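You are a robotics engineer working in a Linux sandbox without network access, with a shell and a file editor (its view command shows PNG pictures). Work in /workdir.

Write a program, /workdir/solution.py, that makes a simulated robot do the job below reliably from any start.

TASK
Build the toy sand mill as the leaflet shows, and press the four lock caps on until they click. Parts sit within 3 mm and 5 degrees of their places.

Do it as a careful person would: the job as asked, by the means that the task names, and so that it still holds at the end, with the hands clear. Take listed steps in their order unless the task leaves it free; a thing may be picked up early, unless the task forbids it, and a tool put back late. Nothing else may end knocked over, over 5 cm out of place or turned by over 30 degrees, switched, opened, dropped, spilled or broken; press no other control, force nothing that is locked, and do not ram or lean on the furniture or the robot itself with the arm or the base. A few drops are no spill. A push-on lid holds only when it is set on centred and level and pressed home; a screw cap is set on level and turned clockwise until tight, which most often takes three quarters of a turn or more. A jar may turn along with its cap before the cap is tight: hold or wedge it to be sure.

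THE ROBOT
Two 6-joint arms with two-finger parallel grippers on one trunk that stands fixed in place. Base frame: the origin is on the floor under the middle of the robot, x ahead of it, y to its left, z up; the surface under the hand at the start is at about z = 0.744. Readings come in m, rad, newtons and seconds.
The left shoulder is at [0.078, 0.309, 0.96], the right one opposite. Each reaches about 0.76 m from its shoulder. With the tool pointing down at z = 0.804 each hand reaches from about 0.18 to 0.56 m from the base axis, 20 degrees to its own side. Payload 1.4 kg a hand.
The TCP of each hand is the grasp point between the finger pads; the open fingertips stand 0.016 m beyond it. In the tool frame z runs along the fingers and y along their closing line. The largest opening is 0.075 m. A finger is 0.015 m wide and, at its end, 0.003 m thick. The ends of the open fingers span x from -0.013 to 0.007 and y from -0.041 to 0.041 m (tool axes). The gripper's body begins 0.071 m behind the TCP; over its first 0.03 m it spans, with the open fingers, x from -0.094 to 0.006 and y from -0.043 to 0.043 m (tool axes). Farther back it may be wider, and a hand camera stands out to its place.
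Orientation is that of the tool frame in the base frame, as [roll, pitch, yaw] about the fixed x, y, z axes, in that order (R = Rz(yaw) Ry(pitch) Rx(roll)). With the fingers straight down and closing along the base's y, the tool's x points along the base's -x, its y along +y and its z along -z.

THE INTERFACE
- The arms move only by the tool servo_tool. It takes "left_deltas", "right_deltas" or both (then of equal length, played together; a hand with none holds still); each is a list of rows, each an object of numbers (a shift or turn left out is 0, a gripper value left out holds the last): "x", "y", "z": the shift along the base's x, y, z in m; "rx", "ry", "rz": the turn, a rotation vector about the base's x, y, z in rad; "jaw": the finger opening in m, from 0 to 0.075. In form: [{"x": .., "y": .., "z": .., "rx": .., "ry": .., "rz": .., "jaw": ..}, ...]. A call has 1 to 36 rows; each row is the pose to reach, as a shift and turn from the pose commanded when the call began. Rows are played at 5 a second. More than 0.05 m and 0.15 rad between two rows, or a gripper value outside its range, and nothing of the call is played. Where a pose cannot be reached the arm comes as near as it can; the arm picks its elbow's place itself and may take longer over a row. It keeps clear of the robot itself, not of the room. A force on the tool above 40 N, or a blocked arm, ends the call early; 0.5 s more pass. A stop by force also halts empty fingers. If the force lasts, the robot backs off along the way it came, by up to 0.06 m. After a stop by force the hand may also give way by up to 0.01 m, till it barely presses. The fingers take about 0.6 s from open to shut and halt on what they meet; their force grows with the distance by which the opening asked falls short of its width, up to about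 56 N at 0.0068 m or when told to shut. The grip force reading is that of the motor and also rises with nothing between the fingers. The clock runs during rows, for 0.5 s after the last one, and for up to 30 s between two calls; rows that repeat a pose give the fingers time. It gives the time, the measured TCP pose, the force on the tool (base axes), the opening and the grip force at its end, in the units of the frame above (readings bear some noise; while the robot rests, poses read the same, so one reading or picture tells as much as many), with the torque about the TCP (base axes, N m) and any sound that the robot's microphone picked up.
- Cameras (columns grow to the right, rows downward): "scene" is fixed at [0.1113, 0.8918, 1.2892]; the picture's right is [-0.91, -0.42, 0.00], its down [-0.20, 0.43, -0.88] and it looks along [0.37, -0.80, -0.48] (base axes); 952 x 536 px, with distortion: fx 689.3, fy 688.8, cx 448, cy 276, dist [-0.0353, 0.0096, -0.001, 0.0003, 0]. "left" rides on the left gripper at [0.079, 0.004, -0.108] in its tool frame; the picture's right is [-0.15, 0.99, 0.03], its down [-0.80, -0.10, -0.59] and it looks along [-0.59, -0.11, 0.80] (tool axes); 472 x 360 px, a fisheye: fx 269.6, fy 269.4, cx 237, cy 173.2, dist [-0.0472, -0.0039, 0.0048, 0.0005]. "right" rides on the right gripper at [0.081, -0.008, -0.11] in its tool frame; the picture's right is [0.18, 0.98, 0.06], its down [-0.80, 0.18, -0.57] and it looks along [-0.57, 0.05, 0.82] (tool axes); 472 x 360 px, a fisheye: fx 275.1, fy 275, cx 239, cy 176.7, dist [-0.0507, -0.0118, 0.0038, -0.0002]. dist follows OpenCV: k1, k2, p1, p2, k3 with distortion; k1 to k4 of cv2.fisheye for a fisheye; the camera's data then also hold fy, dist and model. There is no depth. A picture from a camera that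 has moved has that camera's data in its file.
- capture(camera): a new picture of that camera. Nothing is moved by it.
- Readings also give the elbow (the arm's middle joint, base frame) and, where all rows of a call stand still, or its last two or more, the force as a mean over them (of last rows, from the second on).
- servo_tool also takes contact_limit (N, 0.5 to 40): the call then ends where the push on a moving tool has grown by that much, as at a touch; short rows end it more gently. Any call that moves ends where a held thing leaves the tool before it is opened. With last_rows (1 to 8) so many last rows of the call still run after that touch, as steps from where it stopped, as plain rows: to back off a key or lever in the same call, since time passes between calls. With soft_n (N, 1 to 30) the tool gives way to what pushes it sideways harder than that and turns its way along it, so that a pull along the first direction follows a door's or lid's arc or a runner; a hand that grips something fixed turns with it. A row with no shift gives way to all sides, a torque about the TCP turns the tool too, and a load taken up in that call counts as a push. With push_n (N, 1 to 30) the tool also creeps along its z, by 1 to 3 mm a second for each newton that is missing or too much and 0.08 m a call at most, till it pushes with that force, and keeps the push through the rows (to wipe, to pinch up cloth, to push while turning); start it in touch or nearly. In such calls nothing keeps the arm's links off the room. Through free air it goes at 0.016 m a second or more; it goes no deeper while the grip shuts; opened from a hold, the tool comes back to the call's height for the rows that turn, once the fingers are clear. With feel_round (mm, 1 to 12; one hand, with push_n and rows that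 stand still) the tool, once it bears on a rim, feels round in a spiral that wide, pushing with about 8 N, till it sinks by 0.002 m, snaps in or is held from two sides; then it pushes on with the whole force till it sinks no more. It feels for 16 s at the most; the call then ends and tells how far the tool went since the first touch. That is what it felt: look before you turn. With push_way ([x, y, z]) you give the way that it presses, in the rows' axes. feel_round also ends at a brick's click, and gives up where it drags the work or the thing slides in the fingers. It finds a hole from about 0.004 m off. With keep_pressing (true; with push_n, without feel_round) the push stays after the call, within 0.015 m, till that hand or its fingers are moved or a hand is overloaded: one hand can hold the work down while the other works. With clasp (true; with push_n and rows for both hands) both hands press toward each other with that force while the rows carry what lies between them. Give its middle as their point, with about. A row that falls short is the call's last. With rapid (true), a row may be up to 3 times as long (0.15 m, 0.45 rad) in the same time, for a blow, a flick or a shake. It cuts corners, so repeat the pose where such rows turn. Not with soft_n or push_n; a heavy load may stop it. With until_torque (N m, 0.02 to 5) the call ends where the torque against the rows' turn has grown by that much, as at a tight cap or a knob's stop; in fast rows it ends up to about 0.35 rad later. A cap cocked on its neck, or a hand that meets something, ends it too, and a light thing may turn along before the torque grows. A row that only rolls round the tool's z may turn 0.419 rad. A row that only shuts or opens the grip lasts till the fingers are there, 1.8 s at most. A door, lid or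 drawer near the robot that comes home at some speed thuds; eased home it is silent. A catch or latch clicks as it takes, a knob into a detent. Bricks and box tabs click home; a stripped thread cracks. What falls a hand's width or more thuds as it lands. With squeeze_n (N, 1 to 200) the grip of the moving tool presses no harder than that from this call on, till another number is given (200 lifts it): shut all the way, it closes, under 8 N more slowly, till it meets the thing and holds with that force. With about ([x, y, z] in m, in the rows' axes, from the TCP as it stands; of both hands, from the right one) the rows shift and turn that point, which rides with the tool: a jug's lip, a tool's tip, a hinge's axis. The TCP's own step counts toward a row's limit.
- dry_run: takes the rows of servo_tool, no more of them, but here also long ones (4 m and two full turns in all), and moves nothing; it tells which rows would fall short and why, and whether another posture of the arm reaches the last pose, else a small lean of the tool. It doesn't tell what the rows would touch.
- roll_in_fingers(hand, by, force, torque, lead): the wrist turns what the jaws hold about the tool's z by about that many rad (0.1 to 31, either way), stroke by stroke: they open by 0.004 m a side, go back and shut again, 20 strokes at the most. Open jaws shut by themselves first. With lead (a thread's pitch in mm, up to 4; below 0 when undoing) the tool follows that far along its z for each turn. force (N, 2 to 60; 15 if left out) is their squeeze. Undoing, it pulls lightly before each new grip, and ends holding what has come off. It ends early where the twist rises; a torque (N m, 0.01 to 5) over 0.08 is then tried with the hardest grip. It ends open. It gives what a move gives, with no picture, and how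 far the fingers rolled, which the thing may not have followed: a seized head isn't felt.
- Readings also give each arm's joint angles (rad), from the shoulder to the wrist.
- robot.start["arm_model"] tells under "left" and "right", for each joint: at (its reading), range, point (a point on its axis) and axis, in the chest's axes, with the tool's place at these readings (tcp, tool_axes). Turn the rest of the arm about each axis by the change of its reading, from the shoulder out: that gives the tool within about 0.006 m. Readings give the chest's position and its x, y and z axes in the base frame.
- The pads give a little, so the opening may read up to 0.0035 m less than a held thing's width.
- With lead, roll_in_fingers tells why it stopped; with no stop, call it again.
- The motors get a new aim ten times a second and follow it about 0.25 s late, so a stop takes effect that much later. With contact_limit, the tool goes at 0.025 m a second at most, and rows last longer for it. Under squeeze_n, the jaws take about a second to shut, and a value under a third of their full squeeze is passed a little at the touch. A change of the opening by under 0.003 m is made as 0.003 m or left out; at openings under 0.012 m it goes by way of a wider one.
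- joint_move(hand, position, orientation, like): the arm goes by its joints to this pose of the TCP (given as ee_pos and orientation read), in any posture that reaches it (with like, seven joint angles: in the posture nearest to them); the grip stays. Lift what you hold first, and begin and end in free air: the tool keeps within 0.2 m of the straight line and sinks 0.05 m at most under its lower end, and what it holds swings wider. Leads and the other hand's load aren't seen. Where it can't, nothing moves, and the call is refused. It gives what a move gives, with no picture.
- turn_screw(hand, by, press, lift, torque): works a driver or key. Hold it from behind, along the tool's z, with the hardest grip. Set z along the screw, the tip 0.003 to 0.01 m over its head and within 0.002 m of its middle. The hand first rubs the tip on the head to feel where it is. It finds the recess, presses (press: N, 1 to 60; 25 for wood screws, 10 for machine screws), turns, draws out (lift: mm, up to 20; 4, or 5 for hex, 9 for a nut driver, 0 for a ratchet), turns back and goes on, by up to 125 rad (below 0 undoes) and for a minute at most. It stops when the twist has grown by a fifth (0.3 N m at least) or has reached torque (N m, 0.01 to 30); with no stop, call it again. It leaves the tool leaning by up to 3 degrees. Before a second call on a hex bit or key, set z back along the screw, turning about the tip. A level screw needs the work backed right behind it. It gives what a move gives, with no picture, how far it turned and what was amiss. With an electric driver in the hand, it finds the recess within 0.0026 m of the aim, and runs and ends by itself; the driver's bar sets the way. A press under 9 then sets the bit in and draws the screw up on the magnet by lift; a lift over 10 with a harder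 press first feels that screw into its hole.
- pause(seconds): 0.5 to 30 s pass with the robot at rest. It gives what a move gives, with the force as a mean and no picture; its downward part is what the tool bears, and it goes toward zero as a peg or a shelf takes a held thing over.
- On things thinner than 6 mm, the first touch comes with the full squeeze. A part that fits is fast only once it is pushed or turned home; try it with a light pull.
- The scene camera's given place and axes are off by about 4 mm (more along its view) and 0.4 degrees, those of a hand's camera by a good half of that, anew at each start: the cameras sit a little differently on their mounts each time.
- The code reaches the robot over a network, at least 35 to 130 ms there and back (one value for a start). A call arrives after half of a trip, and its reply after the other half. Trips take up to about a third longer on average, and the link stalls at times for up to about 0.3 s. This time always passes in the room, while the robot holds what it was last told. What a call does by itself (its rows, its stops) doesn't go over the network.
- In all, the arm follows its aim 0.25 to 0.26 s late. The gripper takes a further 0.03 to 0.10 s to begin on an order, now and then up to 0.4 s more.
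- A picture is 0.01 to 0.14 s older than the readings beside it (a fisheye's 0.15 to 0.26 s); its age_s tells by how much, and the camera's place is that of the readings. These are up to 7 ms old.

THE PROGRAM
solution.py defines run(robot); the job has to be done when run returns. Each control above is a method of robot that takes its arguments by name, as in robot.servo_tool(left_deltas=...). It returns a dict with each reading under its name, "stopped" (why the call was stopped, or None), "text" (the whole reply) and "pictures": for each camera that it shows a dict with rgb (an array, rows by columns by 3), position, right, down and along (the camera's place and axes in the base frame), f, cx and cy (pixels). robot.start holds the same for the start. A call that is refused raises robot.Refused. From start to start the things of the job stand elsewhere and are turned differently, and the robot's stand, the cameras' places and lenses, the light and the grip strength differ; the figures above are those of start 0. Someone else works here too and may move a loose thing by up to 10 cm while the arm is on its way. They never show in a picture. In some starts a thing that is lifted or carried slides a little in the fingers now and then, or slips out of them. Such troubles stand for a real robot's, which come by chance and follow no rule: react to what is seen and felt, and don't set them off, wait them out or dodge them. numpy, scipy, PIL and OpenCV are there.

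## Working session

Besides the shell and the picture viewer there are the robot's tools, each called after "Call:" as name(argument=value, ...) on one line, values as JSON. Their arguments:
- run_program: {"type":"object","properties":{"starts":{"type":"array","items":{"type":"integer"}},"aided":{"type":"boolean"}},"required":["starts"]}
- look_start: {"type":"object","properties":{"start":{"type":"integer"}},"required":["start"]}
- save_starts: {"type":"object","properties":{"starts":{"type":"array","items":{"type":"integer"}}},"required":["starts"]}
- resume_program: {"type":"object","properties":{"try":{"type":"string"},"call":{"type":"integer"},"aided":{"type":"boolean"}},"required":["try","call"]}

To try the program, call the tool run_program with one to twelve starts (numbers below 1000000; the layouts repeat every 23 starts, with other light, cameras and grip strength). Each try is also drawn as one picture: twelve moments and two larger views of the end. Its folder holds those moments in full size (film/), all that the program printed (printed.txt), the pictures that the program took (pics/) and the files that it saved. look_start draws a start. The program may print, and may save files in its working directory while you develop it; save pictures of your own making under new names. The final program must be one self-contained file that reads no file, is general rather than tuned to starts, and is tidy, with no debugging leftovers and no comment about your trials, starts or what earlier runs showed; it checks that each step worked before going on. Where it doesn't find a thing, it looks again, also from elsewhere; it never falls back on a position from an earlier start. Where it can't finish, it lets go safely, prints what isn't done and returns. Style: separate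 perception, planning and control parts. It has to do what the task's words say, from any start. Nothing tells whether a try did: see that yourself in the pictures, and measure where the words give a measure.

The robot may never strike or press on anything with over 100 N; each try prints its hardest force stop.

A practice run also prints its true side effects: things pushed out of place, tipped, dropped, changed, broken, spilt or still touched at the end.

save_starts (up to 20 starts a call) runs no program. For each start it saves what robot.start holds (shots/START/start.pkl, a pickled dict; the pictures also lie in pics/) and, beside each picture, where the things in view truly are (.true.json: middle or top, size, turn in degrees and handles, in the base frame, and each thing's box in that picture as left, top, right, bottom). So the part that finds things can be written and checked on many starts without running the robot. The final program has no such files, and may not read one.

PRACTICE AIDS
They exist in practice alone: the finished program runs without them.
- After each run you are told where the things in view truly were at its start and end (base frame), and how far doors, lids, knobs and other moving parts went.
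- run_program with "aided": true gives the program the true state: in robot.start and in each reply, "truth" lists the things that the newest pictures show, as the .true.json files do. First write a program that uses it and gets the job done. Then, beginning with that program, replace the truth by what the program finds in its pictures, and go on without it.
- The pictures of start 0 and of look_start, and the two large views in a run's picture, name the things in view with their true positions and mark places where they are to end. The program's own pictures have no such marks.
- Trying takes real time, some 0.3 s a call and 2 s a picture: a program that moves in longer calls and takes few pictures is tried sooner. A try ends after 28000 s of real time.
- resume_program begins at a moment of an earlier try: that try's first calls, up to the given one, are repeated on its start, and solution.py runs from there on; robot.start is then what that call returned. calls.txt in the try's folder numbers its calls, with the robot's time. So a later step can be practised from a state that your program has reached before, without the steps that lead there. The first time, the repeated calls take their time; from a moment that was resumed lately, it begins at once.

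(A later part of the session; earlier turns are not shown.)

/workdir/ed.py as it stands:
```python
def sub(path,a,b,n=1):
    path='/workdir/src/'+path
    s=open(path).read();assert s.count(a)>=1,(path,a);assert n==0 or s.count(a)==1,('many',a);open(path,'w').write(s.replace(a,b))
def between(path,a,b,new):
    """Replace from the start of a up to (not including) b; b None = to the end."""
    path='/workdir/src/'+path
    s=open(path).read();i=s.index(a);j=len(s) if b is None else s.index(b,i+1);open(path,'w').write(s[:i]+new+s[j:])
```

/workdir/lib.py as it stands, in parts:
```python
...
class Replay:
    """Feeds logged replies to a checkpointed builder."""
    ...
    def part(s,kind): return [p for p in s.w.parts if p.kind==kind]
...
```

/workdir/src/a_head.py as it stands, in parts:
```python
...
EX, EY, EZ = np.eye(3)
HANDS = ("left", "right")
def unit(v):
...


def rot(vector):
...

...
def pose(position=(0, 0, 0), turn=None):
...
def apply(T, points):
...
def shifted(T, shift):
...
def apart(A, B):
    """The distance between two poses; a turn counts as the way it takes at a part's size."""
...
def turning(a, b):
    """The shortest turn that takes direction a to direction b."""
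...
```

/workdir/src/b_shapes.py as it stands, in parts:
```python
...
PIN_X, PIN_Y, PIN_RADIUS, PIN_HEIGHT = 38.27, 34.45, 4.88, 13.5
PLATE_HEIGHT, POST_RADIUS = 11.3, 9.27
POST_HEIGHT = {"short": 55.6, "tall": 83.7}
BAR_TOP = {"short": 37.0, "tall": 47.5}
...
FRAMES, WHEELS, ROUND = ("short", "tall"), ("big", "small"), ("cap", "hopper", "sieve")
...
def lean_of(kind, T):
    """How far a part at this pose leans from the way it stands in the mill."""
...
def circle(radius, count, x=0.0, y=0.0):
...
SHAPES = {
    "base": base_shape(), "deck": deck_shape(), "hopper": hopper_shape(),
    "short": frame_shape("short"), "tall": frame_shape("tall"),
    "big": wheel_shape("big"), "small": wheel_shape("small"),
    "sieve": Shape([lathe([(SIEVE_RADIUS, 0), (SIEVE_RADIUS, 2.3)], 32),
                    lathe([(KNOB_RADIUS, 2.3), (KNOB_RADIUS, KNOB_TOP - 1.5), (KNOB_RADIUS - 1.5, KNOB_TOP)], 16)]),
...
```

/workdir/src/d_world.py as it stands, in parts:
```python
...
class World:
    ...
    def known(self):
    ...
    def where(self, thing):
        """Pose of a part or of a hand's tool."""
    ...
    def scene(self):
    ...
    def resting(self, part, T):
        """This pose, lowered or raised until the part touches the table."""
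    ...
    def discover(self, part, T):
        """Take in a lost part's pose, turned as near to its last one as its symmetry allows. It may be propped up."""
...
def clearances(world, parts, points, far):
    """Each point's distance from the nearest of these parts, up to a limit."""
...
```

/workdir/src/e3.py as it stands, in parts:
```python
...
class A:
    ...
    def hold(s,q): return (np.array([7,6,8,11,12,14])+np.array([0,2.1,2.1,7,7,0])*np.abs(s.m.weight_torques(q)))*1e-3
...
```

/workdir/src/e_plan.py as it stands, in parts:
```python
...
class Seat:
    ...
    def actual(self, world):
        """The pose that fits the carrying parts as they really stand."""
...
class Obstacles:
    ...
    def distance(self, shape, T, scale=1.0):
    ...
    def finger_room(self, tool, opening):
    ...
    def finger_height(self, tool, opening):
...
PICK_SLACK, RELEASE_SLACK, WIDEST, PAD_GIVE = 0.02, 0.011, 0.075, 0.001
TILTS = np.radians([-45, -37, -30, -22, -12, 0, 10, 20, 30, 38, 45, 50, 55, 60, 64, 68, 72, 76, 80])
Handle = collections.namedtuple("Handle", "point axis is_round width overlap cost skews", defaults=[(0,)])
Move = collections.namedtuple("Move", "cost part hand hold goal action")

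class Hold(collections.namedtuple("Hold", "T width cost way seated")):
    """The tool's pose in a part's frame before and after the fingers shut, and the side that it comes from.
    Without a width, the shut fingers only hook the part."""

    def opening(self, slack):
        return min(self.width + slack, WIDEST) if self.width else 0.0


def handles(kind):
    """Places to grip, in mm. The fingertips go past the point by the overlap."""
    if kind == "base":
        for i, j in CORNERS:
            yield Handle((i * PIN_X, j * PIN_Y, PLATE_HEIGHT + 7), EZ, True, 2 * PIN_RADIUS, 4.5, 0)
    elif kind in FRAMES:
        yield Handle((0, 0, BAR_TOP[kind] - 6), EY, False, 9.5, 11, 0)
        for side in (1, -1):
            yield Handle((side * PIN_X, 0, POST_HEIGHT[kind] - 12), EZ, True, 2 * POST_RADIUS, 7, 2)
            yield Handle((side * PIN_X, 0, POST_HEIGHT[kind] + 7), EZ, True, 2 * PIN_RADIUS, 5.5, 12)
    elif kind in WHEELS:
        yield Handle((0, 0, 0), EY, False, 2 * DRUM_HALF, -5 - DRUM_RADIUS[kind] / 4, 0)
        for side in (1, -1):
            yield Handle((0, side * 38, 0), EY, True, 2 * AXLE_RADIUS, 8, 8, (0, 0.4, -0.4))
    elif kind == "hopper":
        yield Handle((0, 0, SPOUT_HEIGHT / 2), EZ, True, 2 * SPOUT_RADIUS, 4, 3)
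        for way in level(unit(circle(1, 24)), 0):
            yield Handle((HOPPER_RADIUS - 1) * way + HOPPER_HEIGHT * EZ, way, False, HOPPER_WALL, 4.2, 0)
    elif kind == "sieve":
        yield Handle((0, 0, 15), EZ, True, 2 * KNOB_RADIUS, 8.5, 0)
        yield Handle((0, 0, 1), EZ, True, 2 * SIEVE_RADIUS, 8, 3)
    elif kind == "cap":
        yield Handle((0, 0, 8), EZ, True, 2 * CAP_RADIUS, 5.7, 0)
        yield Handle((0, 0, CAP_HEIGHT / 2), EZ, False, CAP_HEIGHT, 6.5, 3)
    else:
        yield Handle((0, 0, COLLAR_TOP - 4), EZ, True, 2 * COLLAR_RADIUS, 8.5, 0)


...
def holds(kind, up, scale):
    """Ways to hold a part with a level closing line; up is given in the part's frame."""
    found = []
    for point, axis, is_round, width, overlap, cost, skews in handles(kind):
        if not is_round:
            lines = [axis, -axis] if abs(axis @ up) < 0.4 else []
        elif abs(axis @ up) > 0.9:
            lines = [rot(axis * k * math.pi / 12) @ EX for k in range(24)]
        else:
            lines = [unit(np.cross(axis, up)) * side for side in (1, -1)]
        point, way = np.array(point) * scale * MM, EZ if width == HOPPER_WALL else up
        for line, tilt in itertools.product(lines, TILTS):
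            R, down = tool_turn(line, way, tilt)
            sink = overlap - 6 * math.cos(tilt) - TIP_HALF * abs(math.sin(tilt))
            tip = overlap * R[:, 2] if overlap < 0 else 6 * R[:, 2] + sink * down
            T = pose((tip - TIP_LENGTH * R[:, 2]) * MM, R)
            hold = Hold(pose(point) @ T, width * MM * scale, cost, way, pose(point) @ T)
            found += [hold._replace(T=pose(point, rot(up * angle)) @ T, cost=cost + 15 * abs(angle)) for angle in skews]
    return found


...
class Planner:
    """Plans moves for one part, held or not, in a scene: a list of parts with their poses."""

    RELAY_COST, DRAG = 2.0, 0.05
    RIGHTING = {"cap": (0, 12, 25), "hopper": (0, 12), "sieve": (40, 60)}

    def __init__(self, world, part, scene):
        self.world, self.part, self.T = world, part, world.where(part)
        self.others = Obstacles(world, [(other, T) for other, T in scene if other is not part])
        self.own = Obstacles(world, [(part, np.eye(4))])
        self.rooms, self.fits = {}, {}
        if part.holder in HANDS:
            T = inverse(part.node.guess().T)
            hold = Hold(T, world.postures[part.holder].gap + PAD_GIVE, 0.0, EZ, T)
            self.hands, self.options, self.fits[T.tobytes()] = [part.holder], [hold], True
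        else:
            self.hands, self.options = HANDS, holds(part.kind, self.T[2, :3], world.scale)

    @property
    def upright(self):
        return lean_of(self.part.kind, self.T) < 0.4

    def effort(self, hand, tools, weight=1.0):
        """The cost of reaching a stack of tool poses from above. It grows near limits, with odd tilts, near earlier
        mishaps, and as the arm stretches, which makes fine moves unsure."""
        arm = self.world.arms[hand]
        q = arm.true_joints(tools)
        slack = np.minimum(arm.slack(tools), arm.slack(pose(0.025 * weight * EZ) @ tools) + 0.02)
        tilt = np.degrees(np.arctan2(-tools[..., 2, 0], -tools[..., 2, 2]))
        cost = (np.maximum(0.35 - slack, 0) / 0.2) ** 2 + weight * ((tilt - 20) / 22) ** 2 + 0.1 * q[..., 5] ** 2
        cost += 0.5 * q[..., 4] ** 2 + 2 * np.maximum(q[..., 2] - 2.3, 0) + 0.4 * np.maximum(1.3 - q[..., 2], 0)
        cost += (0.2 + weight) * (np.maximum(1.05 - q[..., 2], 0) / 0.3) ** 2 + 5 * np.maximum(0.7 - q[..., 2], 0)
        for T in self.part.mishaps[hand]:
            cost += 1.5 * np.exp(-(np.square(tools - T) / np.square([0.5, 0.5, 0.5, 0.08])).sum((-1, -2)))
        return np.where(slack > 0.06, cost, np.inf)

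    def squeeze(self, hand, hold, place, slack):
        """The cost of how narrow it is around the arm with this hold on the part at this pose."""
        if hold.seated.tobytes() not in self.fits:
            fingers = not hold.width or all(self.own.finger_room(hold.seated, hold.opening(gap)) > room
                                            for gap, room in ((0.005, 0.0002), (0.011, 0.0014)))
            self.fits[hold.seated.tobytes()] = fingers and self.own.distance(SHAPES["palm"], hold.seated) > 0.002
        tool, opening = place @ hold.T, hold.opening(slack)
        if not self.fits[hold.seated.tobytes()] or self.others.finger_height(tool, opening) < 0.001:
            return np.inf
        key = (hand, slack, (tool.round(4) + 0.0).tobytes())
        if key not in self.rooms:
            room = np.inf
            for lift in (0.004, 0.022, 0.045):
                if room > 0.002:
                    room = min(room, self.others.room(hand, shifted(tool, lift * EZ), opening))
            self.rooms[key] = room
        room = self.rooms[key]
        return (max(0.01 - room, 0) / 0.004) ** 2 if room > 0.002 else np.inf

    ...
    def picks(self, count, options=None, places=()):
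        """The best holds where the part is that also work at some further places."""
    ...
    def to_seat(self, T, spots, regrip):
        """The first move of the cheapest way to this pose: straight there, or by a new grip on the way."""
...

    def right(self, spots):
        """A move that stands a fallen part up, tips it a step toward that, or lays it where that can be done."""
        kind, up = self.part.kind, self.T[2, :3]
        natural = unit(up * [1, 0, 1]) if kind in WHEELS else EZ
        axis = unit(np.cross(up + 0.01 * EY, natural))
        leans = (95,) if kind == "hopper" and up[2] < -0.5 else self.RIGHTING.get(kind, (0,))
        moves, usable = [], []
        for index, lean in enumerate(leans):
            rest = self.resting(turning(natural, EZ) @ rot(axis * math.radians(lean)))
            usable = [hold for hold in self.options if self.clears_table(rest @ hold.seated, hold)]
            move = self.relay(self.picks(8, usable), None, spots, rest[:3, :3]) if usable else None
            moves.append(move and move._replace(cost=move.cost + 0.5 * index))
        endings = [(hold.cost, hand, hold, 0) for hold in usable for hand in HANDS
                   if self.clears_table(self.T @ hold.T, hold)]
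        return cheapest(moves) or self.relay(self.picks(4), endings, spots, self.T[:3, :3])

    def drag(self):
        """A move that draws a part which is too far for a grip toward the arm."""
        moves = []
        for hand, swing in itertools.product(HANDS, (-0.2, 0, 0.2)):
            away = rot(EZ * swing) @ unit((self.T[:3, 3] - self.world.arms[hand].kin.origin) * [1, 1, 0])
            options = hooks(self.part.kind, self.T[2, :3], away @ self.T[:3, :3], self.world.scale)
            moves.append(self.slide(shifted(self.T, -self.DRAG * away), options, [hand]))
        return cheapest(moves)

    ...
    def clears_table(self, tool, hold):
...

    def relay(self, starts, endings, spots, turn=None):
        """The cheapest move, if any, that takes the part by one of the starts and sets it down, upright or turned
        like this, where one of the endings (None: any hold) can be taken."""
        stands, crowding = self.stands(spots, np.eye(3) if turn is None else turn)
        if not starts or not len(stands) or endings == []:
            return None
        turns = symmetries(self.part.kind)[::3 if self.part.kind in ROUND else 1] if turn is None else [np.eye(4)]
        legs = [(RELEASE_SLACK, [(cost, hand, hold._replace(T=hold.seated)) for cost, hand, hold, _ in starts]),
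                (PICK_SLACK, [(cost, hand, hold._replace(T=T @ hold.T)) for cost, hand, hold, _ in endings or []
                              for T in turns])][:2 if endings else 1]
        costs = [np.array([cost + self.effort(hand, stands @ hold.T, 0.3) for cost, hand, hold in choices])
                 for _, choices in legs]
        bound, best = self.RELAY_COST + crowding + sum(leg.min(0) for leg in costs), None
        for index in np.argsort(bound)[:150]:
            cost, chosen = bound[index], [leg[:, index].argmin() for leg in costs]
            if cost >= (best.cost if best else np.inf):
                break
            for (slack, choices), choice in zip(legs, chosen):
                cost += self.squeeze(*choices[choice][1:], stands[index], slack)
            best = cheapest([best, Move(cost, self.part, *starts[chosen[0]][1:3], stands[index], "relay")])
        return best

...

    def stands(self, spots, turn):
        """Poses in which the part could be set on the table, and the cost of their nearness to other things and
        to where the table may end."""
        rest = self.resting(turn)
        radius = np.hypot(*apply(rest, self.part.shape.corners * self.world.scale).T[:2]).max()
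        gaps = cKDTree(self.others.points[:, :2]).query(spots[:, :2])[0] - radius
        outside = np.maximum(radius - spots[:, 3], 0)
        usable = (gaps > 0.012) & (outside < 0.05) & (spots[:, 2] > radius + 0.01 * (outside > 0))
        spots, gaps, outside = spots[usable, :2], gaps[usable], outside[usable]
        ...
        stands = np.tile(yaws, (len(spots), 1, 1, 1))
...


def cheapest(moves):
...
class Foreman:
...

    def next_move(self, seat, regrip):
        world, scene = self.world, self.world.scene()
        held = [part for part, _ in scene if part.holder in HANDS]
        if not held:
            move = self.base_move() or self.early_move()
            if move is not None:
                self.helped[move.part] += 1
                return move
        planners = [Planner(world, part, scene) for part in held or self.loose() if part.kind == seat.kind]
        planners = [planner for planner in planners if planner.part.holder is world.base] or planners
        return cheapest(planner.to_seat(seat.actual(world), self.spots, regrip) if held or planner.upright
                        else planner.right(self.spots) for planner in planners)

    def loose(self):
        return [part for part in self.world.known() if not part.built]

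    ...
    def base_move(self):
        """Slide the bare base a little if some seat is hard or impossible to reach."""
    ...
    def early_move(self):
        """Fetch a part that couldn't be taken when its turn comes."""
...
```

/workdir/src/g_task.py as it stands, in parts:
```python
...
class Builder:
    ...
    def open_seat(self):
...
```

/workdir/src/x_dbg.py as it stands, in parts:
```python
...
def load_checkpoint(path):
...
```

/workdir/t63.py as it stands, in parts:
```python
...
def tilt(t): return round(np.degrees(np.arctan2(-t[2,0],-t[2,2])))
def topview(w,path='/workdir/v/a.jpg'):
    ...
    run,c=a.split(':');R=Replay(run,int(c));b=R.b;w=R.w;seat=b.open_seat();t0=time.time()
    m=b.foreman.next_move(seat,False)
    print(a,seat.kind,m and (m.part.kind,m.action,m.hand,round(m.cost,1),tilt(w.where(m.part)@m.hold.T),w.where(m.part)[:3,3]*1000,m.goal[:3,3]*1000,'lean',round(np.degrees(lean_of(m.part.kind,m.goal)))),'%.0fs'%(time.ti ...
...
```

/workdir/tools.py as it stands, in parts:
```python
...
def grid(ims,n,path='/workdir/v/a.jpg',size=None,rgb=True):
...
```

View /workdir/v/a.jpg

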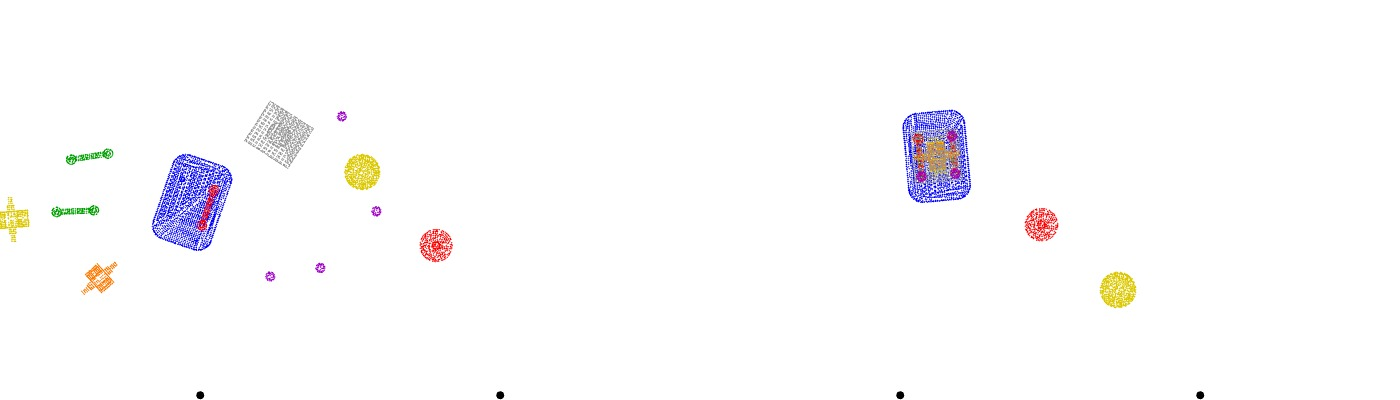

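```bash
cd /workdir && sed -i 's/^    m=b.foreman.next_move/    for p in w.parts: p.known=True\n    m=b.foreman.next_move/' t63.py && python3 t63.py 016_start7:89 016_start4:951; cat o4
```

```text
016_start7:89 short None 1s
   all [535.  443.1 754.9] [-0. -1. -0.] [(np.float64(4.3), 'l', 0, 10), (np.float64(4.5), 'l', -12, 10), (np.float64(4.6), 'l', 10, 10)] drag True
   mill [535.  443.1 754.9] [-0. -1. -0.] [(np.float64(4.3), 'l', 0, 10), (np.float64(4.5), 'l', -12, 10), (np.float64(4.6), 'l', 10, 10)] drag True
   none [535.  443.1 754.9] [-0. -1. -0.] [(np.float64(4.3), 'l', 0, 10), (np.float64(4.5), 'l', -12, 10), (np.float64(4.6), 'l', 10, 10)] drag True
016_start4:951 cap None 1s
   all [727.8  75.6 761.6] [-0.7  0.7 -0. ] [] drag False
   mill [727.8  75.6 761.6] [-0.7  0.7 -0. ] [] drag False
   none [727.8  75.6 761.6] [-0.7  0.7 -0. ] [] drag True
011_start12 7s 220 missing [] dz 0.4 ds 0.0063 gauge 2.9mm 0.9948 worst 1.0 mm (hopper) yaw 0.9
```

```bash
cd /workdir && cat > t64.py <<'EOF'
from t63 import *
R=Replay('016_start7',89);b=R.b;w=R.w
for p in w.parts: p.known=True
p=[p for p in b.foreman.loose() if p.kind=='short'][0];P=Planner(w,p,w.scene());spots=b.foreman.spots
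rest=P.resting(np.eye(3));usable=[h for h in P.options if P.clears_table(rest@h.seated,h)]
print(len(P.options),len(usable),P.T[2]*1000,w.table_height)
for h in usable:
    if h.T[0,3]>0: print(round(h.width*1000),'tilt',tilt(P.T@h.T),'->',tilt(rest@h.T),P.clears_table(P.T@h.T,h),'fh %.1f'%(1000*P.others.finger_height(P.T@h.T,h.opening(PICK_SLACK))),'eff %.1f'%P.effort('left',P.T@h.T,.3),'sq',P.squeeze('left',h,P.T,PICK_SLACK),P.fits[h.seated.tobytes()])
print(len(P.stands(spots,P.T[:3,:3])[0]), P.relay(P.picks(4),None,spots,P.T[:3,:3])[:1])
EOF
python3 t64.py
```

```text
152 56 [   1.4 1000.    -2.6  755. ] 0.7456904293393644
18 tilt 38 -> -52 True fh 2.6 eff 0.8 sq inf False
18 tilt 45 -> -45 True fh 2.7 eff 1.0 sq inf False
18 tilt 50 -> -40 True fh 2.7 eff 1.3 sq inf False
18 tilt 55 -> -35 False fh 2.7 eff 1.5 sq inf False
18 tilt 60 -> -30 False fh 2.8 eff 1.9 sq inf False
18 tilt 64 -> -26 False fh 2.8 eff 2.2 sq inf False
18 tilt 68 -> -22 False fh 2.8 eff 2.6 sq inf False
18 tilt 72 -> -18 False fh 2.8 eff 3.2 sq inf False
18 tilt 76 -> -14 False fh 2.8 eff 4.2 sq inf False
18 tilt 80 -> -10 False fh 2.8 eff 5.5 sq inf False
18 tilt -45 -> 45 False fh -11.9 eff 3.4 sq inf False
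18 tilt -37 -> 53 True fh 1.8 eff 2.7 sq inf False
18 tilt -30 -> 60 True fh 1.9 eff 2.1 sq inf False
10 tilt 30 -> -60 True fh 4.0 eff 0.6 sq inf False
10 tilt 38 -> -52 True fh 4.1 eff 0.8 sq inf False
10 tilt 45 -> -45 True fh 4.1 eff 1.0 sq inf False
10 tilt 50 -> -40 True fh 4.2 eff 1.3 sq inf False
10 tilt 55 -> -35 False fh 4.2 eff 1.6 sq inf False
10 tilt 60 -> -30 False fh 4.2 eff 1.9 sq inf False
10 tilt 64 -> -26 False fh 4.2 eff 2.3 sq inf True
10 tilt 68 -> -22 False fh 4.3 eff 2.7 sq inf True
10 tilt 72 -> -18 False fh 4.3 eff 3.4 sq inf True
10 tilt 76 -> -14 False fh 4.3 eff 4.6 sq inf True
10 tilt 80 -> -10 False fh 4.3 eff 7.1 sq inf True
10 tilt -45 -> 45 False fh -10.4 eff 3.4 sq inf True
10 tilt -37 -> 53 True fh 3.3 eff 2.7 sq inf True
10 tilt -30 -> 60 True fh 3.4 eff 2.1 sq inf False
10 tilt -22 -> 68 True fh 3.4 eff 1.6 sq inf False
360 (np.float64(6.928741936888507),)
```

```bash
cd /workdir && cat > p.py <<'EOF'
from ed import *
sub('e_plan.py','''Handle = collections.namedtuple("Handle", "point axis is_round width overlap cost skews", defaults=[(0,)])''',
'''Handle = collections.namedtuple("Handle", "point axis is_round width overlap cost skews room", defaults=[(0,), PICK_SLACK])''')
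sub('e_plan.py','''"T width cost way seated")):
    """The tool's pose in a part's frame before and after the fingers shut, and the side that it comes from.
    Without a width, the shut fingers only hook the part."""''','''"T width cost way seated room", defaults=[PICK_SLACK])):
    """The tool's pose in a part's frame before and after the fingers shut, the side that it comes from, and the
    room for opening them. Without a width, the shut fingers only hook the part."""''')
sub('e_plan.py','min(self.width + slack, WIDEST) if','min(self.width + min(slack, self.room), WIDEST) if')
sub('e_plan.py','def handles(kind):','def handles(kind, up):')
sub('e_plan.py','''            yield Handle((side * PIN_X, 0, POST_HEIGHT[kind] - 12), EZ, True, 2 * POST_RADIUS, 7, 2)
''','''            yield Handle((side * PIN_X, 0, POST_HEIGHT[kind] - depth), EZ, True, 2 * POST_RADIUS, 7, 2, room=room)
''')
sub('e_plan.py','''        yield Handle((0, 0, BAR_TOP[kind] - 6), EY''','''        depth, room = (7, 0.014) if kind == "short" and up[2] < 0.9 else (12, PICK_SLACK)
        yield Handle((0, 0, BAR_TOP[kind] - 6), EY''')
sub('e_plan.py','cost, skews in handles(kind):','cost, skews, room in handles(kind, up):')
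sub('e_plan.py','cost, way, pose(point) @ T)','cost, way, pose(point) @ T, room)')
sub('e_plan.py','''    RIGHTING = {"cap": (0, 12, 25), "hopper": (0, 12), "sieve": (40, 60)}''','''    RIGHTING = {"cap": (0, 12, 25, 90), "hopper": (0, 12, 95), "sieve": (0, 40, 60)}''')
sub('e_plan.py','self.rooms, self.fits = {}, {}','self.rooms, self.fitting = {}, {}')
sub('e_plan.py','self.fits[T.tobytes()]','self.fitting[T.tobytes()]')
between('e_plan.py','    def squeeze(','        key = (hand, slack','''    def fits(self, hold):
        """Whether the gripper is clear of the part itself."""
        key = hold.seated.tobytes()
        if key not in self.fitting:
            fingers = not hold.width or all(self.own.finger_room(hold.seated, hold.opening(gap)) > room
                                            for gap, room in ((0.005, 0.0002), (0.011, 0.0014)))
            self.fitting[key] = fingers and self.own.distance(SHAPES["palm"], hold.seated) > 0.002
        return self.fitting[key]

    def squeeze(self, hand, hold, place, slack):
        """The cost of how narrow it is around the arm with this hold on the part at this pose."""
        tool, opening = place @ hold.T, hold.opening(slack)
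        if not self.fits(hold) or self.others.finger_height(tool, opening) < 0.001:
            return np.inf
''')
between('e_plan.py','    def right(','    def drag(','''    def right(self, spots):
        """A move that stands a fallen part up, tips it a step toward that, or lays it where that can be done.
        A cap is let go just above the table, which the fingertips would meet first."""
        kind, up = self.part.kind, self.T[2, :3]
        natural = unit(up * [1, 0, 1]) if kind in WHEELS else EZ
        axis = unit(np.cross(up + 0.01 * EY, natural))
        leans, moves, usable = np.radians(self.RIGHTING.get(kind, (0,))), [], []
        for lean in leans[leans < lean_of(kind, self.T) - 0.3]:
            rest = shifted(self.resting(turning(natural, EZ) @ rot(axis * lean)), 0.003 * (kind == "cap") * EZ)
            usable = [hold for hold in self.options if self.clears_table(rest @ hold.seated, hold) and self.fits(hold)]
            move = self.relay(self.picks(8, usable), None, spots, rest) if usable else None
            moves.append(move and move._replace(cost=move.cost + 2.4 * lean))
        endings = [(hold.cost, hand, hold, 0) for hold in usable for hand in HANDS
                   if self.clears_table(self.resting(self.T[:3, :3]) @ hold.T, hold)]
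        lay = lambda endings: self.relay(self.picks(4), endings, spots, self.resting(self.T[:3, :3]))
        return cheapest(moves) or lay(endings) or lay(None)

''')
sub('e_plan.py','(-0.2, 0, 0.2)):','(-0.45, -0.2, 0, 0.2, 0.45)):')
sub('e_plan.py','''    def relay(self, starts, endings, spots, turn=None):
        """The cheapest move, if any, that takes the part by one of the starts and sets it down, upright or turned
''','''    def relay(self, starts, endings, spots, rest=None):
        """The cheapest move, if any, that takes the part by one of the starts and sets it down, upright or resting
''')
sub('e_plan.py','self.stands(spots, np.eye(3) if turn is None else turn)','self.stands(spots, self.resting(np.eye(3)) if rest is None else rest)')
sub('e_plan.py','if turn is None else [np.eye(4)]','if rest is None else [np.eye(4)]')
sub('e_plan.py','def stands(self, spots, turn):','def stands(self, spots, rest):')
sub('e_plan.py','''        rest = self.resting(turn)
''','')
EOF
python3 p.py; cat > t65.py <<'EOF'
"""Fallen parts at random places: how many moves until upright?"""
from t63 import *
rng=np.random.default_rng(int(sys.argv[1]))
CK={'short':25,'tall':100,'big':70,'small':150,'cap':281,'hopper':639,'sieve':639}
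cks=sorted(int(os.path.basename(f)[:-4]) for f in glob.glob('runs/016_start3/ck/*.pkl'))
for spec in sys.argv[2:]:
    kind,lean=spec.split(':');R=Replay('016_start3',min(cks,key=lambda c:abs(c-CK[kind])));b=R.b;w=R.w;p=[p for p in b.foreman.loose() if p.kind==kind][0];out=[];t0=time.time()
    for n in range(10):
        for _ in range(99):
            T=w.resting(p,pose([rng.uniform(.25,.62),rng.uniform(-.4,.55),0],rot(EZ*rng.uniform(0,7))@rot(EX*np.radians(float(lean)))))
            if clearances(w,[q for q in w.known() if q is not p],apply(T,p.shape.skin),.01).min()>.009: break
        w.lay(p,T);s=''
        for k in range(4):
            P=Planner(w,p,w.scene())
            if P.upright: break
            m=P.right(b.foreman.spots)
            if m is None: s+='X' if P.picks(1) else 'x';break
            l=lean_of(kind,m.goal);s+='%.0f(%d>%d w%.0f c%.0f)'%(np.degrees(l),tilt(P.T@m.hold.T),tilt(m.goal@m.hold.T),m.hold.width*1000,m.cost)
            G=m.goal
            if l<(1.1 if kind=='sieve' else .5): G=pose(G[:3,3])
            elif kind=='hopper' and abs(l-1.66)<.1: G=pose(G[:3,3],rot(unit(np.cross(G[:3,2],EZ))*np.radians(27))@G[:3,:3])
            w.lay(p,G)
        out.append(s)
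    print(spec,'%.0fs'%(time.time()-t0),' | '.join(out),flush=True)
EOF
timeout 570 python3 t65.py 0 short:90 cap:90 cap:120 cap:180 tall:90 big:44 small:35 hopper:68 hopper:180 sieve:142
```

```text
short:90 2s 0(-37>53 w19 c6) | 0(-30>60 w19 c7) | 0(-30>60 w19 c6) | x | x | 90(30>30 w19 c11)0(38>-52 w19 c9) | x | 90(10>10 w19 c8)0(-30>60 w19 c7) | X | 90(20>20 w19 c8)0(-30>60 w19 c7)
cap:90 3s 25(-12>53 w19 c5) | 25(-12>53 w19 c5) | x | 25(50>-15 w19 c9) | 90(10>10 w19 c2)25(30>-35 w19 c5) | 25(50>-15 w19 c5) | 90(30>30 w16 c3)25(38>-27 w19 c5) | 90(30>30 w16 c3)25(38>-27 w19 c5) | 25(38>-27 w19 c5) | 90(-22>-22 w16 c8)25(30>-35 w19 c5)
cap:120 3s 90(20>50 w19 c7)90(30>30 w19 c3)25(-12>53 w19 c5) | 90(0>-30 w19 c10)25(30>-35 w19 c7) | 90(20>50 w19 c8)90(30>30 w19 c3)25(-12>53 w19 c5) | 90(0>30 w19 c7)25(-12>53 w19 c5) | x | 90(10>40 w19 c6)90(20>20 w19 c3)25(38>-27 w19 c5) | 90(20>50 w19 c7)90(20>20 w19 c3)25(38>-27 w19 c5) | 90(30>0 w19 c8)25(30>-35 w19 c5) | x | 90(30>0 w19 c6)25(30>-35 w19 c5)
cap:180 9s 180(38>38 w19 c5)90(-37>53 w19 c10)90(20>20 w19 c3)25(38>-27 w19 c5) | 180(20>20 w19 c4)90(-37>53 w19 c10)90(30>30 w19 c3)25(-12>53 w19 c5) | 90(-37>53 w19 c10)90(30>30 w19 c3)25(-12>53 w19 c5) | 180(30>30 w19 c5)90(-37>53 w19 c10)90(30>30 w19 c3)25(-12>53 w19 c5) | 180(20>20 w19 c5)90(-37>53 w19 c10)90(30>30 w19 c3)25(-12>53 w19 c5) | 180(20>20 w19 c5)90(-37>53 w19 c10)90(30>30 w19 c3)25(-12>53 w19 c5) | 90(-37>53 w19 c11)90(20>20 w19 c3)25(38>-27 w19 c5) | 180(20>20 w19 c5)90(-37>53 w19 c10)90(20>20 w19 c3)25(38>-27 w19 c5) | 180(20>20 w19 c5)90(-37>53 w19 c10)90(20>20 w19 c3)25(38>-27 w19 c5) | 180(20>20 w19 c5)90(-37>53 w19 c10)90(20>20 w19 c3)25(38>-27 w19 c5)
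tall:90 3s 90(30>30 w10 c14)0(-22>68 w19 c6) | 90(45>45 w19 c8)0(-22>68 w19 c6) | 0(45>-45 w19 c6) | 90(30>30 w19 c7)0(-22>68 w19 c6) | 90(20>20 w19 c6)0(-22>68 w19 c6) | 0(-22>68 w19 c6) | 0(45>-45 w19 c7) | 90(38>38 w19 c7)0(-22>68 w19 c6) | 90(10>10 w19 c6)0(-22>68 w19 c6) | 0(-22>68 w19 c6)
big:44 1s 0(10>54 w8 c6) | 0(30>-14 w8 c6) | 44(20>20 w8 c13)0(10>54 w8 c6) | 0(45>3 w8 c8) | 0(10>54 w8 c6) | 0(30>-14 w8 c6) | 0(10>54 w8 c6) | 0(10>54 w8 c6) | 0(10>54 w8 c6) | 0(38>-4 w8 c8)
small:35 1s 0(60>25 w8 c6) | 0(20>55 w8 c6) | 0(38>3 w8 c6) | 0(20>55 w8 c6) | 0(20>55 w8 c6) | 0(20>55 w8 c6) | 0(30>-5 w8 c5) | 0(20>55 w8 c6) | 0(50>15 w8 c7) | 0(38>3 w8 c5)
hopper:68 4s 12(46>-10 w2 c4) | 12(9>64 w2 c4) | 0(-7>60 w2 c4) | 12(5>60 w2 c10) | x | 0(-12>55 w2 c4) | 0(-3>64 w2 c4) | 0(-7>60 w2 c4) | 12(0>56 w2 c4) | 68(-12>-12 w38 c5)0(-4>64 w2 c4)
hopper:180 14s 180(20>20 w38 c6)95(-30>55 w38 c10)0(-3>64 w2 c4) | 95(-30>55 w38 c10)12(13>68 w2 c6) | 180(20>20 w38 c7)95(50>-35 w38 c10)0(55>-12 w2 c4) | 95(45>-40 w38 c10)0(55>-12 w2 c4) | 95(50>-35 w38 c10)0(55>-12 w2 c4) | 180(30>30 w38 c7)95(-22>63 w38 c10)x | 95(-30>55 w38 c10)0(-3>64 w2 c4) | 95(-30>55 w38 c10)0(-3>64 w2 c4) | 95(-30>55 w38 c10)0(-3>64 w2 c4) | 95(55>-30 w38 c10)12(45>-10 w2 c5)
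sieve:142 1s 60(38>-44 w67 c9) | 60(-30>52 w67 c8) | 60(55>-27 w67 c8) | 142(0>0 w67 c11)60(-30>52 w67 c8) | 60(50>-32 w67 c8) | 60(38>-44 w67 c11) | 142(20>20 w67 c7)60(50>-32 w67 c9) | 60(50>-32 w67 c9) | 60(-30>52 w67 c8) | 60(55>-27 w67 c8)
```

```bash
cd /workdir && cat > p.py <<'EOF'
from ed import *
between('e_plan.py','    def next_move(','    def loose(','''    def next_move(self, seat, regrip):
        """Of the parts for a seat, those that have fallen or lie on the mill come first: they may be in the way."""
        world, scene = self.world, self.world.scene()
        held = [part for part, _ in scene if part.holder in HANDS]
        move = None if held else self.base_move() or self.early_move()
        planners = [Planner(world, part, scene) for part in held or self.loose()
                    if part.kind == seat.kind and self.helped[part] < 12]
        for group in ([planner for planner in planners if planner.astray], planners):
            move = move or cheapest(planner.to_seat(seat.actual(world), self.spots, regrip) if held or planner.upright
                                    else planner.right(self.spots) for planner in group)
        if move is not None:
            self.helped[move.part] += move.action != "fit"
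        return move

''')
sub('e_plan.py','''    def effort(self, hand''','''    @property
    def astray(self):
        return not self.upright or apart(self.T, self.world.resting(self.part, self.T)) > 0.005

    def effort(self, hand''')
EOF
python3 p.py; cat > t66.py <<'EOF'
"""Fallen parts at random places near the mill: is there a way?"""
from t63 import *
rng=np.random.default_rng(int(sys.argv[2]));run=sys.argv[1];ims=[]
cks=sorted(int(os.path.basename(f)[:-4]) for f in glob.glob(f'runs/{run}/ck/*.pkl'))
R=Replay(run,0);CK={}
for c in cks:
    b=sys.modules['lib'].load_checkpoint(f'runs/{run}/ck/{c}.pkl')
    if b.foreman and b.open_seat() and all(p.known and p.holder not in HANDS for p in b.world.parts): CK[b.open_seat().kind]=c
for spec in sys.argv[3:]:
    kind,lean=spec.split(':');out=[];t0=time.time();im=None
    for n in range(24):
        b=sys.modules['lib'].load_checkpoint(f'runs/{run}/ck/{CK[kind]}.pkl');w=b.world;p=[p for p in b.foreman.loose() if p.kind==kind][0]
        if im is None: p.known=False;im=topview(w)
        for _ in range(999):
            a=rng.uniform(0,7);r=rng.uniform(.05,.2)
            T=w.resting(p,pose(w.where(w.base)[:3,3]+[r*np.cos(a),r*np.sin(a),0],rot(EZ*rng.uniform(0,7))@rot(EX*np.radians(float(lean)))))
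            if clearances(w,[w.base],apply(T,[p.shape.centre])*[1,1,0]+EZ*(w.table_height+.005),.01)[0]<0: T=shifted(T,EZ*.012)
            if clearances(w,[q for q in w.known() if q is not p],apply(T,p.shape.skin*w.scale),.01).min()>0: break
        w.discover(p,T);s=''
        for k in range(7):
            m=b.foreman.next_move(b.open_seat(),False)
            if m is None: s+='X' if Planner(w,p,w.scene()).picks(1) else 'x';break
            if m.action=='fit': s+='.';break
            l=lean_of(m.part.kind,m.goal);s+='o' if m.part is not p else m.action[0]
            G=m.goal
            if l<(1.1 if m.part.kind=='sieve' else .5) and m.part.kind in ROUND: G=pose(G[:3,3])
            elif kind=='hopper' and abs(l-1.66)<.1: G=pose(G[:3,3],rot(unit(np.cross(G[:3,2],EZ))*np.radians(27))@G[:3,:3])
            w.lay(m.part,G)
        out.append(s);q=apply(T,p.shape.centre)
        if s[-1]!='.':
            for u in apply(T,p.shape.skin): cv2.circle(im,(int(700-u[1]*1000),int(850-u[0]*1000)),0,(0,0,0),-1)
        cv2.putText(im,s,(int(695-q[1]*1000),int(855-q[0]*1000)),0,.5,(0,0,0) if s[-1]=='.' else (255,0,255),1+(s[-1]!='.'))
    q=w.where(w.base)[:3,3];im=cv2.getRectSubPix(im,(500,500),(700-q[1]*1000,850-q[0]*1000));cv2.putText(im,spec,(5,20),0,.7,(0,0,0),2);ims.append(im)
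    print(spec,'%.0fs'%(time.time()-t0),' '.join(out),flush=True)
grid(ims,3,rgb=False)
EOF
timeout 570 python3 t66.py 016_start9 0 short:90 cap:90 cap:0 tall:90 hopper:68 sieve:142; cat o4 | cut -c1-120
```

```text
short:90 48s r. x r. x r. ooooooo r. r. rr. rr. r. rr. rr. r. r. rr. sx rr. x r. srr. r. r. rr.
cap:90 47s r. r. sr. x rr. x x r. rr. x osssr. rr. x rr. r. X srr. rr. rr. r. ssr. rr. ssrr. ssrr.
cap:0 40s . x . . . . . . . . s. . . . . . . . . s. . . . .
tall:90 47s r. rr. r. r. x rr. r. rr. osx sx x r. r. r. r. r. rr. r. r. r. ssx osx srr. r.
hopper:68 33s r. r. r. r. r. r. r. x r. r. r. rr. x r. r. r. r. x r. x r. r. r. r.
sieve:142 12s r. rr. rr. r. rr. r. rr. x x r. x rr. r. x x x r. x rr. r. r. x rr. x
011_start12 7s 220 missing [] dz 0.4 ds 0.0063 gauge 2.9mm 0.9948 worst 1.0 mm (hopper) yaw 0.9
011_start13 8s 220 missing [] dz -2.6 ds 0.0044 gauge 3.3mm 0.9987 worst 1.4 mm (hopper) yaw 0.6
011_start14 6s 220 missing [] dz -2.8 ds 0.0020 gauge 4.6mm 0.9963 worst 1.0 mm (hopper) yaw 1.3
011_start15 11s 220 missing [] dz 4.8 ds -0.0064 gauge 4.2mm 1.0077 worst 0.8 mm (hopper) yaw 0.6
011_start18 7s 220 missing [] dz 1.0 ds -0.0003 gauge 1.1mm 0.9999 worst 0.7 mm (cap) yaw 0.4
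011_start20 6s 220 missing [] dz 1.6 ds 0.0044 gauge 5.5mm 0.9986 worst 0.7 mm (sieve) yaw 0.4
011_start21 9s 220 missing [] dz -2.8 ds 0.0039 gauge 0.7mm 0.9979 worst 0.7 mm (cap) yaw 0.8
011_start22 10s 220 missing [] dz 4.2 ds -0.0074 gauge 5.9mm 1.0053 worst 0.8 mm (big) yaw 0.4
012_start12 5s 220 missing [] dz 1.0 ds 0.0059 gauge 3.9mm 0.9957 worst 1.1 mm (hopper) yaw 1.6
012_start13 9s 220 missing [] dz -2.4 ds 0.0035 gauge 2.5mm 0.9998 worst 1.5 mm (hopper) yaw 0.7
012_start16 12s 220 missing [] dz 0.7 ds 0.0013 gauge 11.0mm 0.9969 worst 0.9 mm (hopper) yaw 0.9
012_start18 8s 220 missing [] dz 1.2 ds -0.0009 gauge 0.7mm 1.0005 worst 0.6 mm (base) yaw 0.6
012_start22 11s 220 missing [] dz 4.2 ds -0.0073 gauge 5.9mm 1.0054 worst 0.7 mm (big) yaw 0.6
012_start40 7s 220 missing [] dz -2.0 ds 0.0043 gauge 6.1mm 0.9941 worst 0.7 mm (hopper) yaw 0.7
013_start23 8s 220 missing [] dz -0.2 ds -0.0036 gauge 1.1mm 1.0013 worst 1.1 mm (big) yaw 1.4
013_start24 7s 220 missing [] dz 1.7 ds -0.0046 gauge 4.5mm 1.0017 worst 0.6 mm (hopper) yaw 0.4
013_start25 7s 220 missing [] dz -1.1 ds 0.0109 gauge 3.7mm 0.9900 worst 0.8 mm (hopper) yaw 2.0
013_start31 8s 220 missing [] dz 0.4 ds -0.0025 gauge 1.5mm 1.0036 worst 1.0 mm (big) yaw 1.2
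013_start34 8s 220 missing [] dz 1.0 ds 0.0058 gauge 5.4mm 0.9956 worst 1.0 mm (hopper) yaw 0.7
013_start39 11s 220 missing [] dz 0.2 ds -0.0024 gauge 9.5mm 1.0010 worst 1.0 mm (hopper) yaw 1.0
013_start40 7s 220 missing [] dz -2.1 ds 0.0042 gauge 6.1mm 0.9941 worst 0.6 mm (big) yaw 0.6
013_start63 8s 220 missing [] dz -1.5 ds 0.0004 gauge 5.2mm 0.9976 worst 0.9 mm (hopper) yaw 0.5
014_start23 8s 220 missing [] dz 0.1 ds -0.0039 gauge 1.9mm 1.0019 worst 1.0 mm (big) yaw 1.1
014_start27 19s 220 missing ['short', 'sieve', 'big', 'small', 'deck', 'cap', 'cap'] dz -3.1 ds 0.0081 gauge 126.8mm 0.3
014_start28 12s 220 missing [] dz 4.7 ds 0.0010 gauge 5.5mm 1.0017 worst 0.5 mm (cap) yaw 0.7
014_start30 6s 220 missing [] dz -1.3 ds 0.0031 gauge 3.0mm 0.9997 worst 0.7 mm (cap) yaw 0.5
014_start34 9s 220 missing [] dz 1.3 ds 0.0051 gauge 5.5mm 0.9962 worst 0.8 mm (hopper) yaw 0.7
014_start38 8s 220 missing [] dz 3.2 ds -0.0031 gauge 5.6mm 1.0045 worst 0.8 mm (cap) yaw 0.6
014_start44 6s 220 missing [] dz -2.2 ds 0.0035 gauge 1.8mm 0.9978 worst 0.7 mm (tall) yaw 0.6
014_start57 8s 220 missing [] dz 2.1 ds 0.0008 gauge 5.5mm 0.9996 worst 1.4 mm (hopper) yaw 1.4
015_start28 12s 220 missing [] dz 4.6 ds 0.0015 gauge 6.2mm 1.0008 worst 0.6 mm (short) yaw 0.7
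015_start34 9s 220 missing [] dz 1.3 ds 0.0050 gauge 4.3mm 0.9965 worst 0.9 mm (hopper) yaw 0.7
015_start51 10s 220 missing [] dz 1.5 ds 0.0042 gauge 4.2mm 0.9979 worst 0.6 mm (short) yaw 0.7
015_start54 5s 220 missing [] dz 2.4 ds -0.0018 gauge 0.8mm 1.0035 worst 1.1 mm (big) yaw 0.8
015_start57 8s 220 missing [] dz 1.9 ds 0.0012 gauge 6.2mm 0.9991 worst 1.3 mm (hopper) yaw 1.4
015_start62 7s 220 missing [] dz -0.0 ds 0.0091 gauge 7.4mm 0.9903 worst 1.0 mm (sieve) yaw 0.8
015_start80 7s 220 missing [] dz 4.1 ds -0.0020 gauge 2.8mm 1.0032 worst 1.1 mm (small) yaw 0.7
015_start86 7s 220 missing [] dz -2.2 ds 0.0038 gauge 1.7mm 0.9935 worst 0.9 mm (hopper) yaw 0.4
016_start0 6s 220 missing [] dz -0.5 ds 0.0039 gauge 4.3mm 0.9951 worst 1.1 mm (big) yaw 0.6
016_start1 7s 220 missing [] dz 1.4 ds -0.0053 gauge 1.3mm 1.0021 worst 0.6 mm (hopper) yaw 1.7
016_start2 8s 220 missing [] dz 1.6 ds -0.0036 gauge 2.5mm 1.0045 worst 0.6 mm (cap) yaw 1.2
016_start3 7s 220 missing [] dz -0.0 ds 0.0050 gauge 7.2mm 0.9926 worst 0.9 mm (tall) yaw 0.7
016_start4 13s 220 missing [] dz -2.1 ds -0.0022 gauge 0.2mm 1.0017 worst 0.9 mm (deck) yaw 0.4
016_start6 7s 220 missing [] dz 0.3 ds 0.0020 gauge 4.4mm 1.0017 worst 0.7 mm (sieve) yaw 0.5
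016_start7 7s 220 missing [] dz -2.5 ds 0.0105 gauge 4.0mm 0.9924 worst 0.8 mm (cap) yaw 1.1
016_start9 7s 220 missing [] dz 0.7 ds -0.0031 gauge 1.3mm 1.0052 worst 0.8 mm (short) yaw 0.4
```

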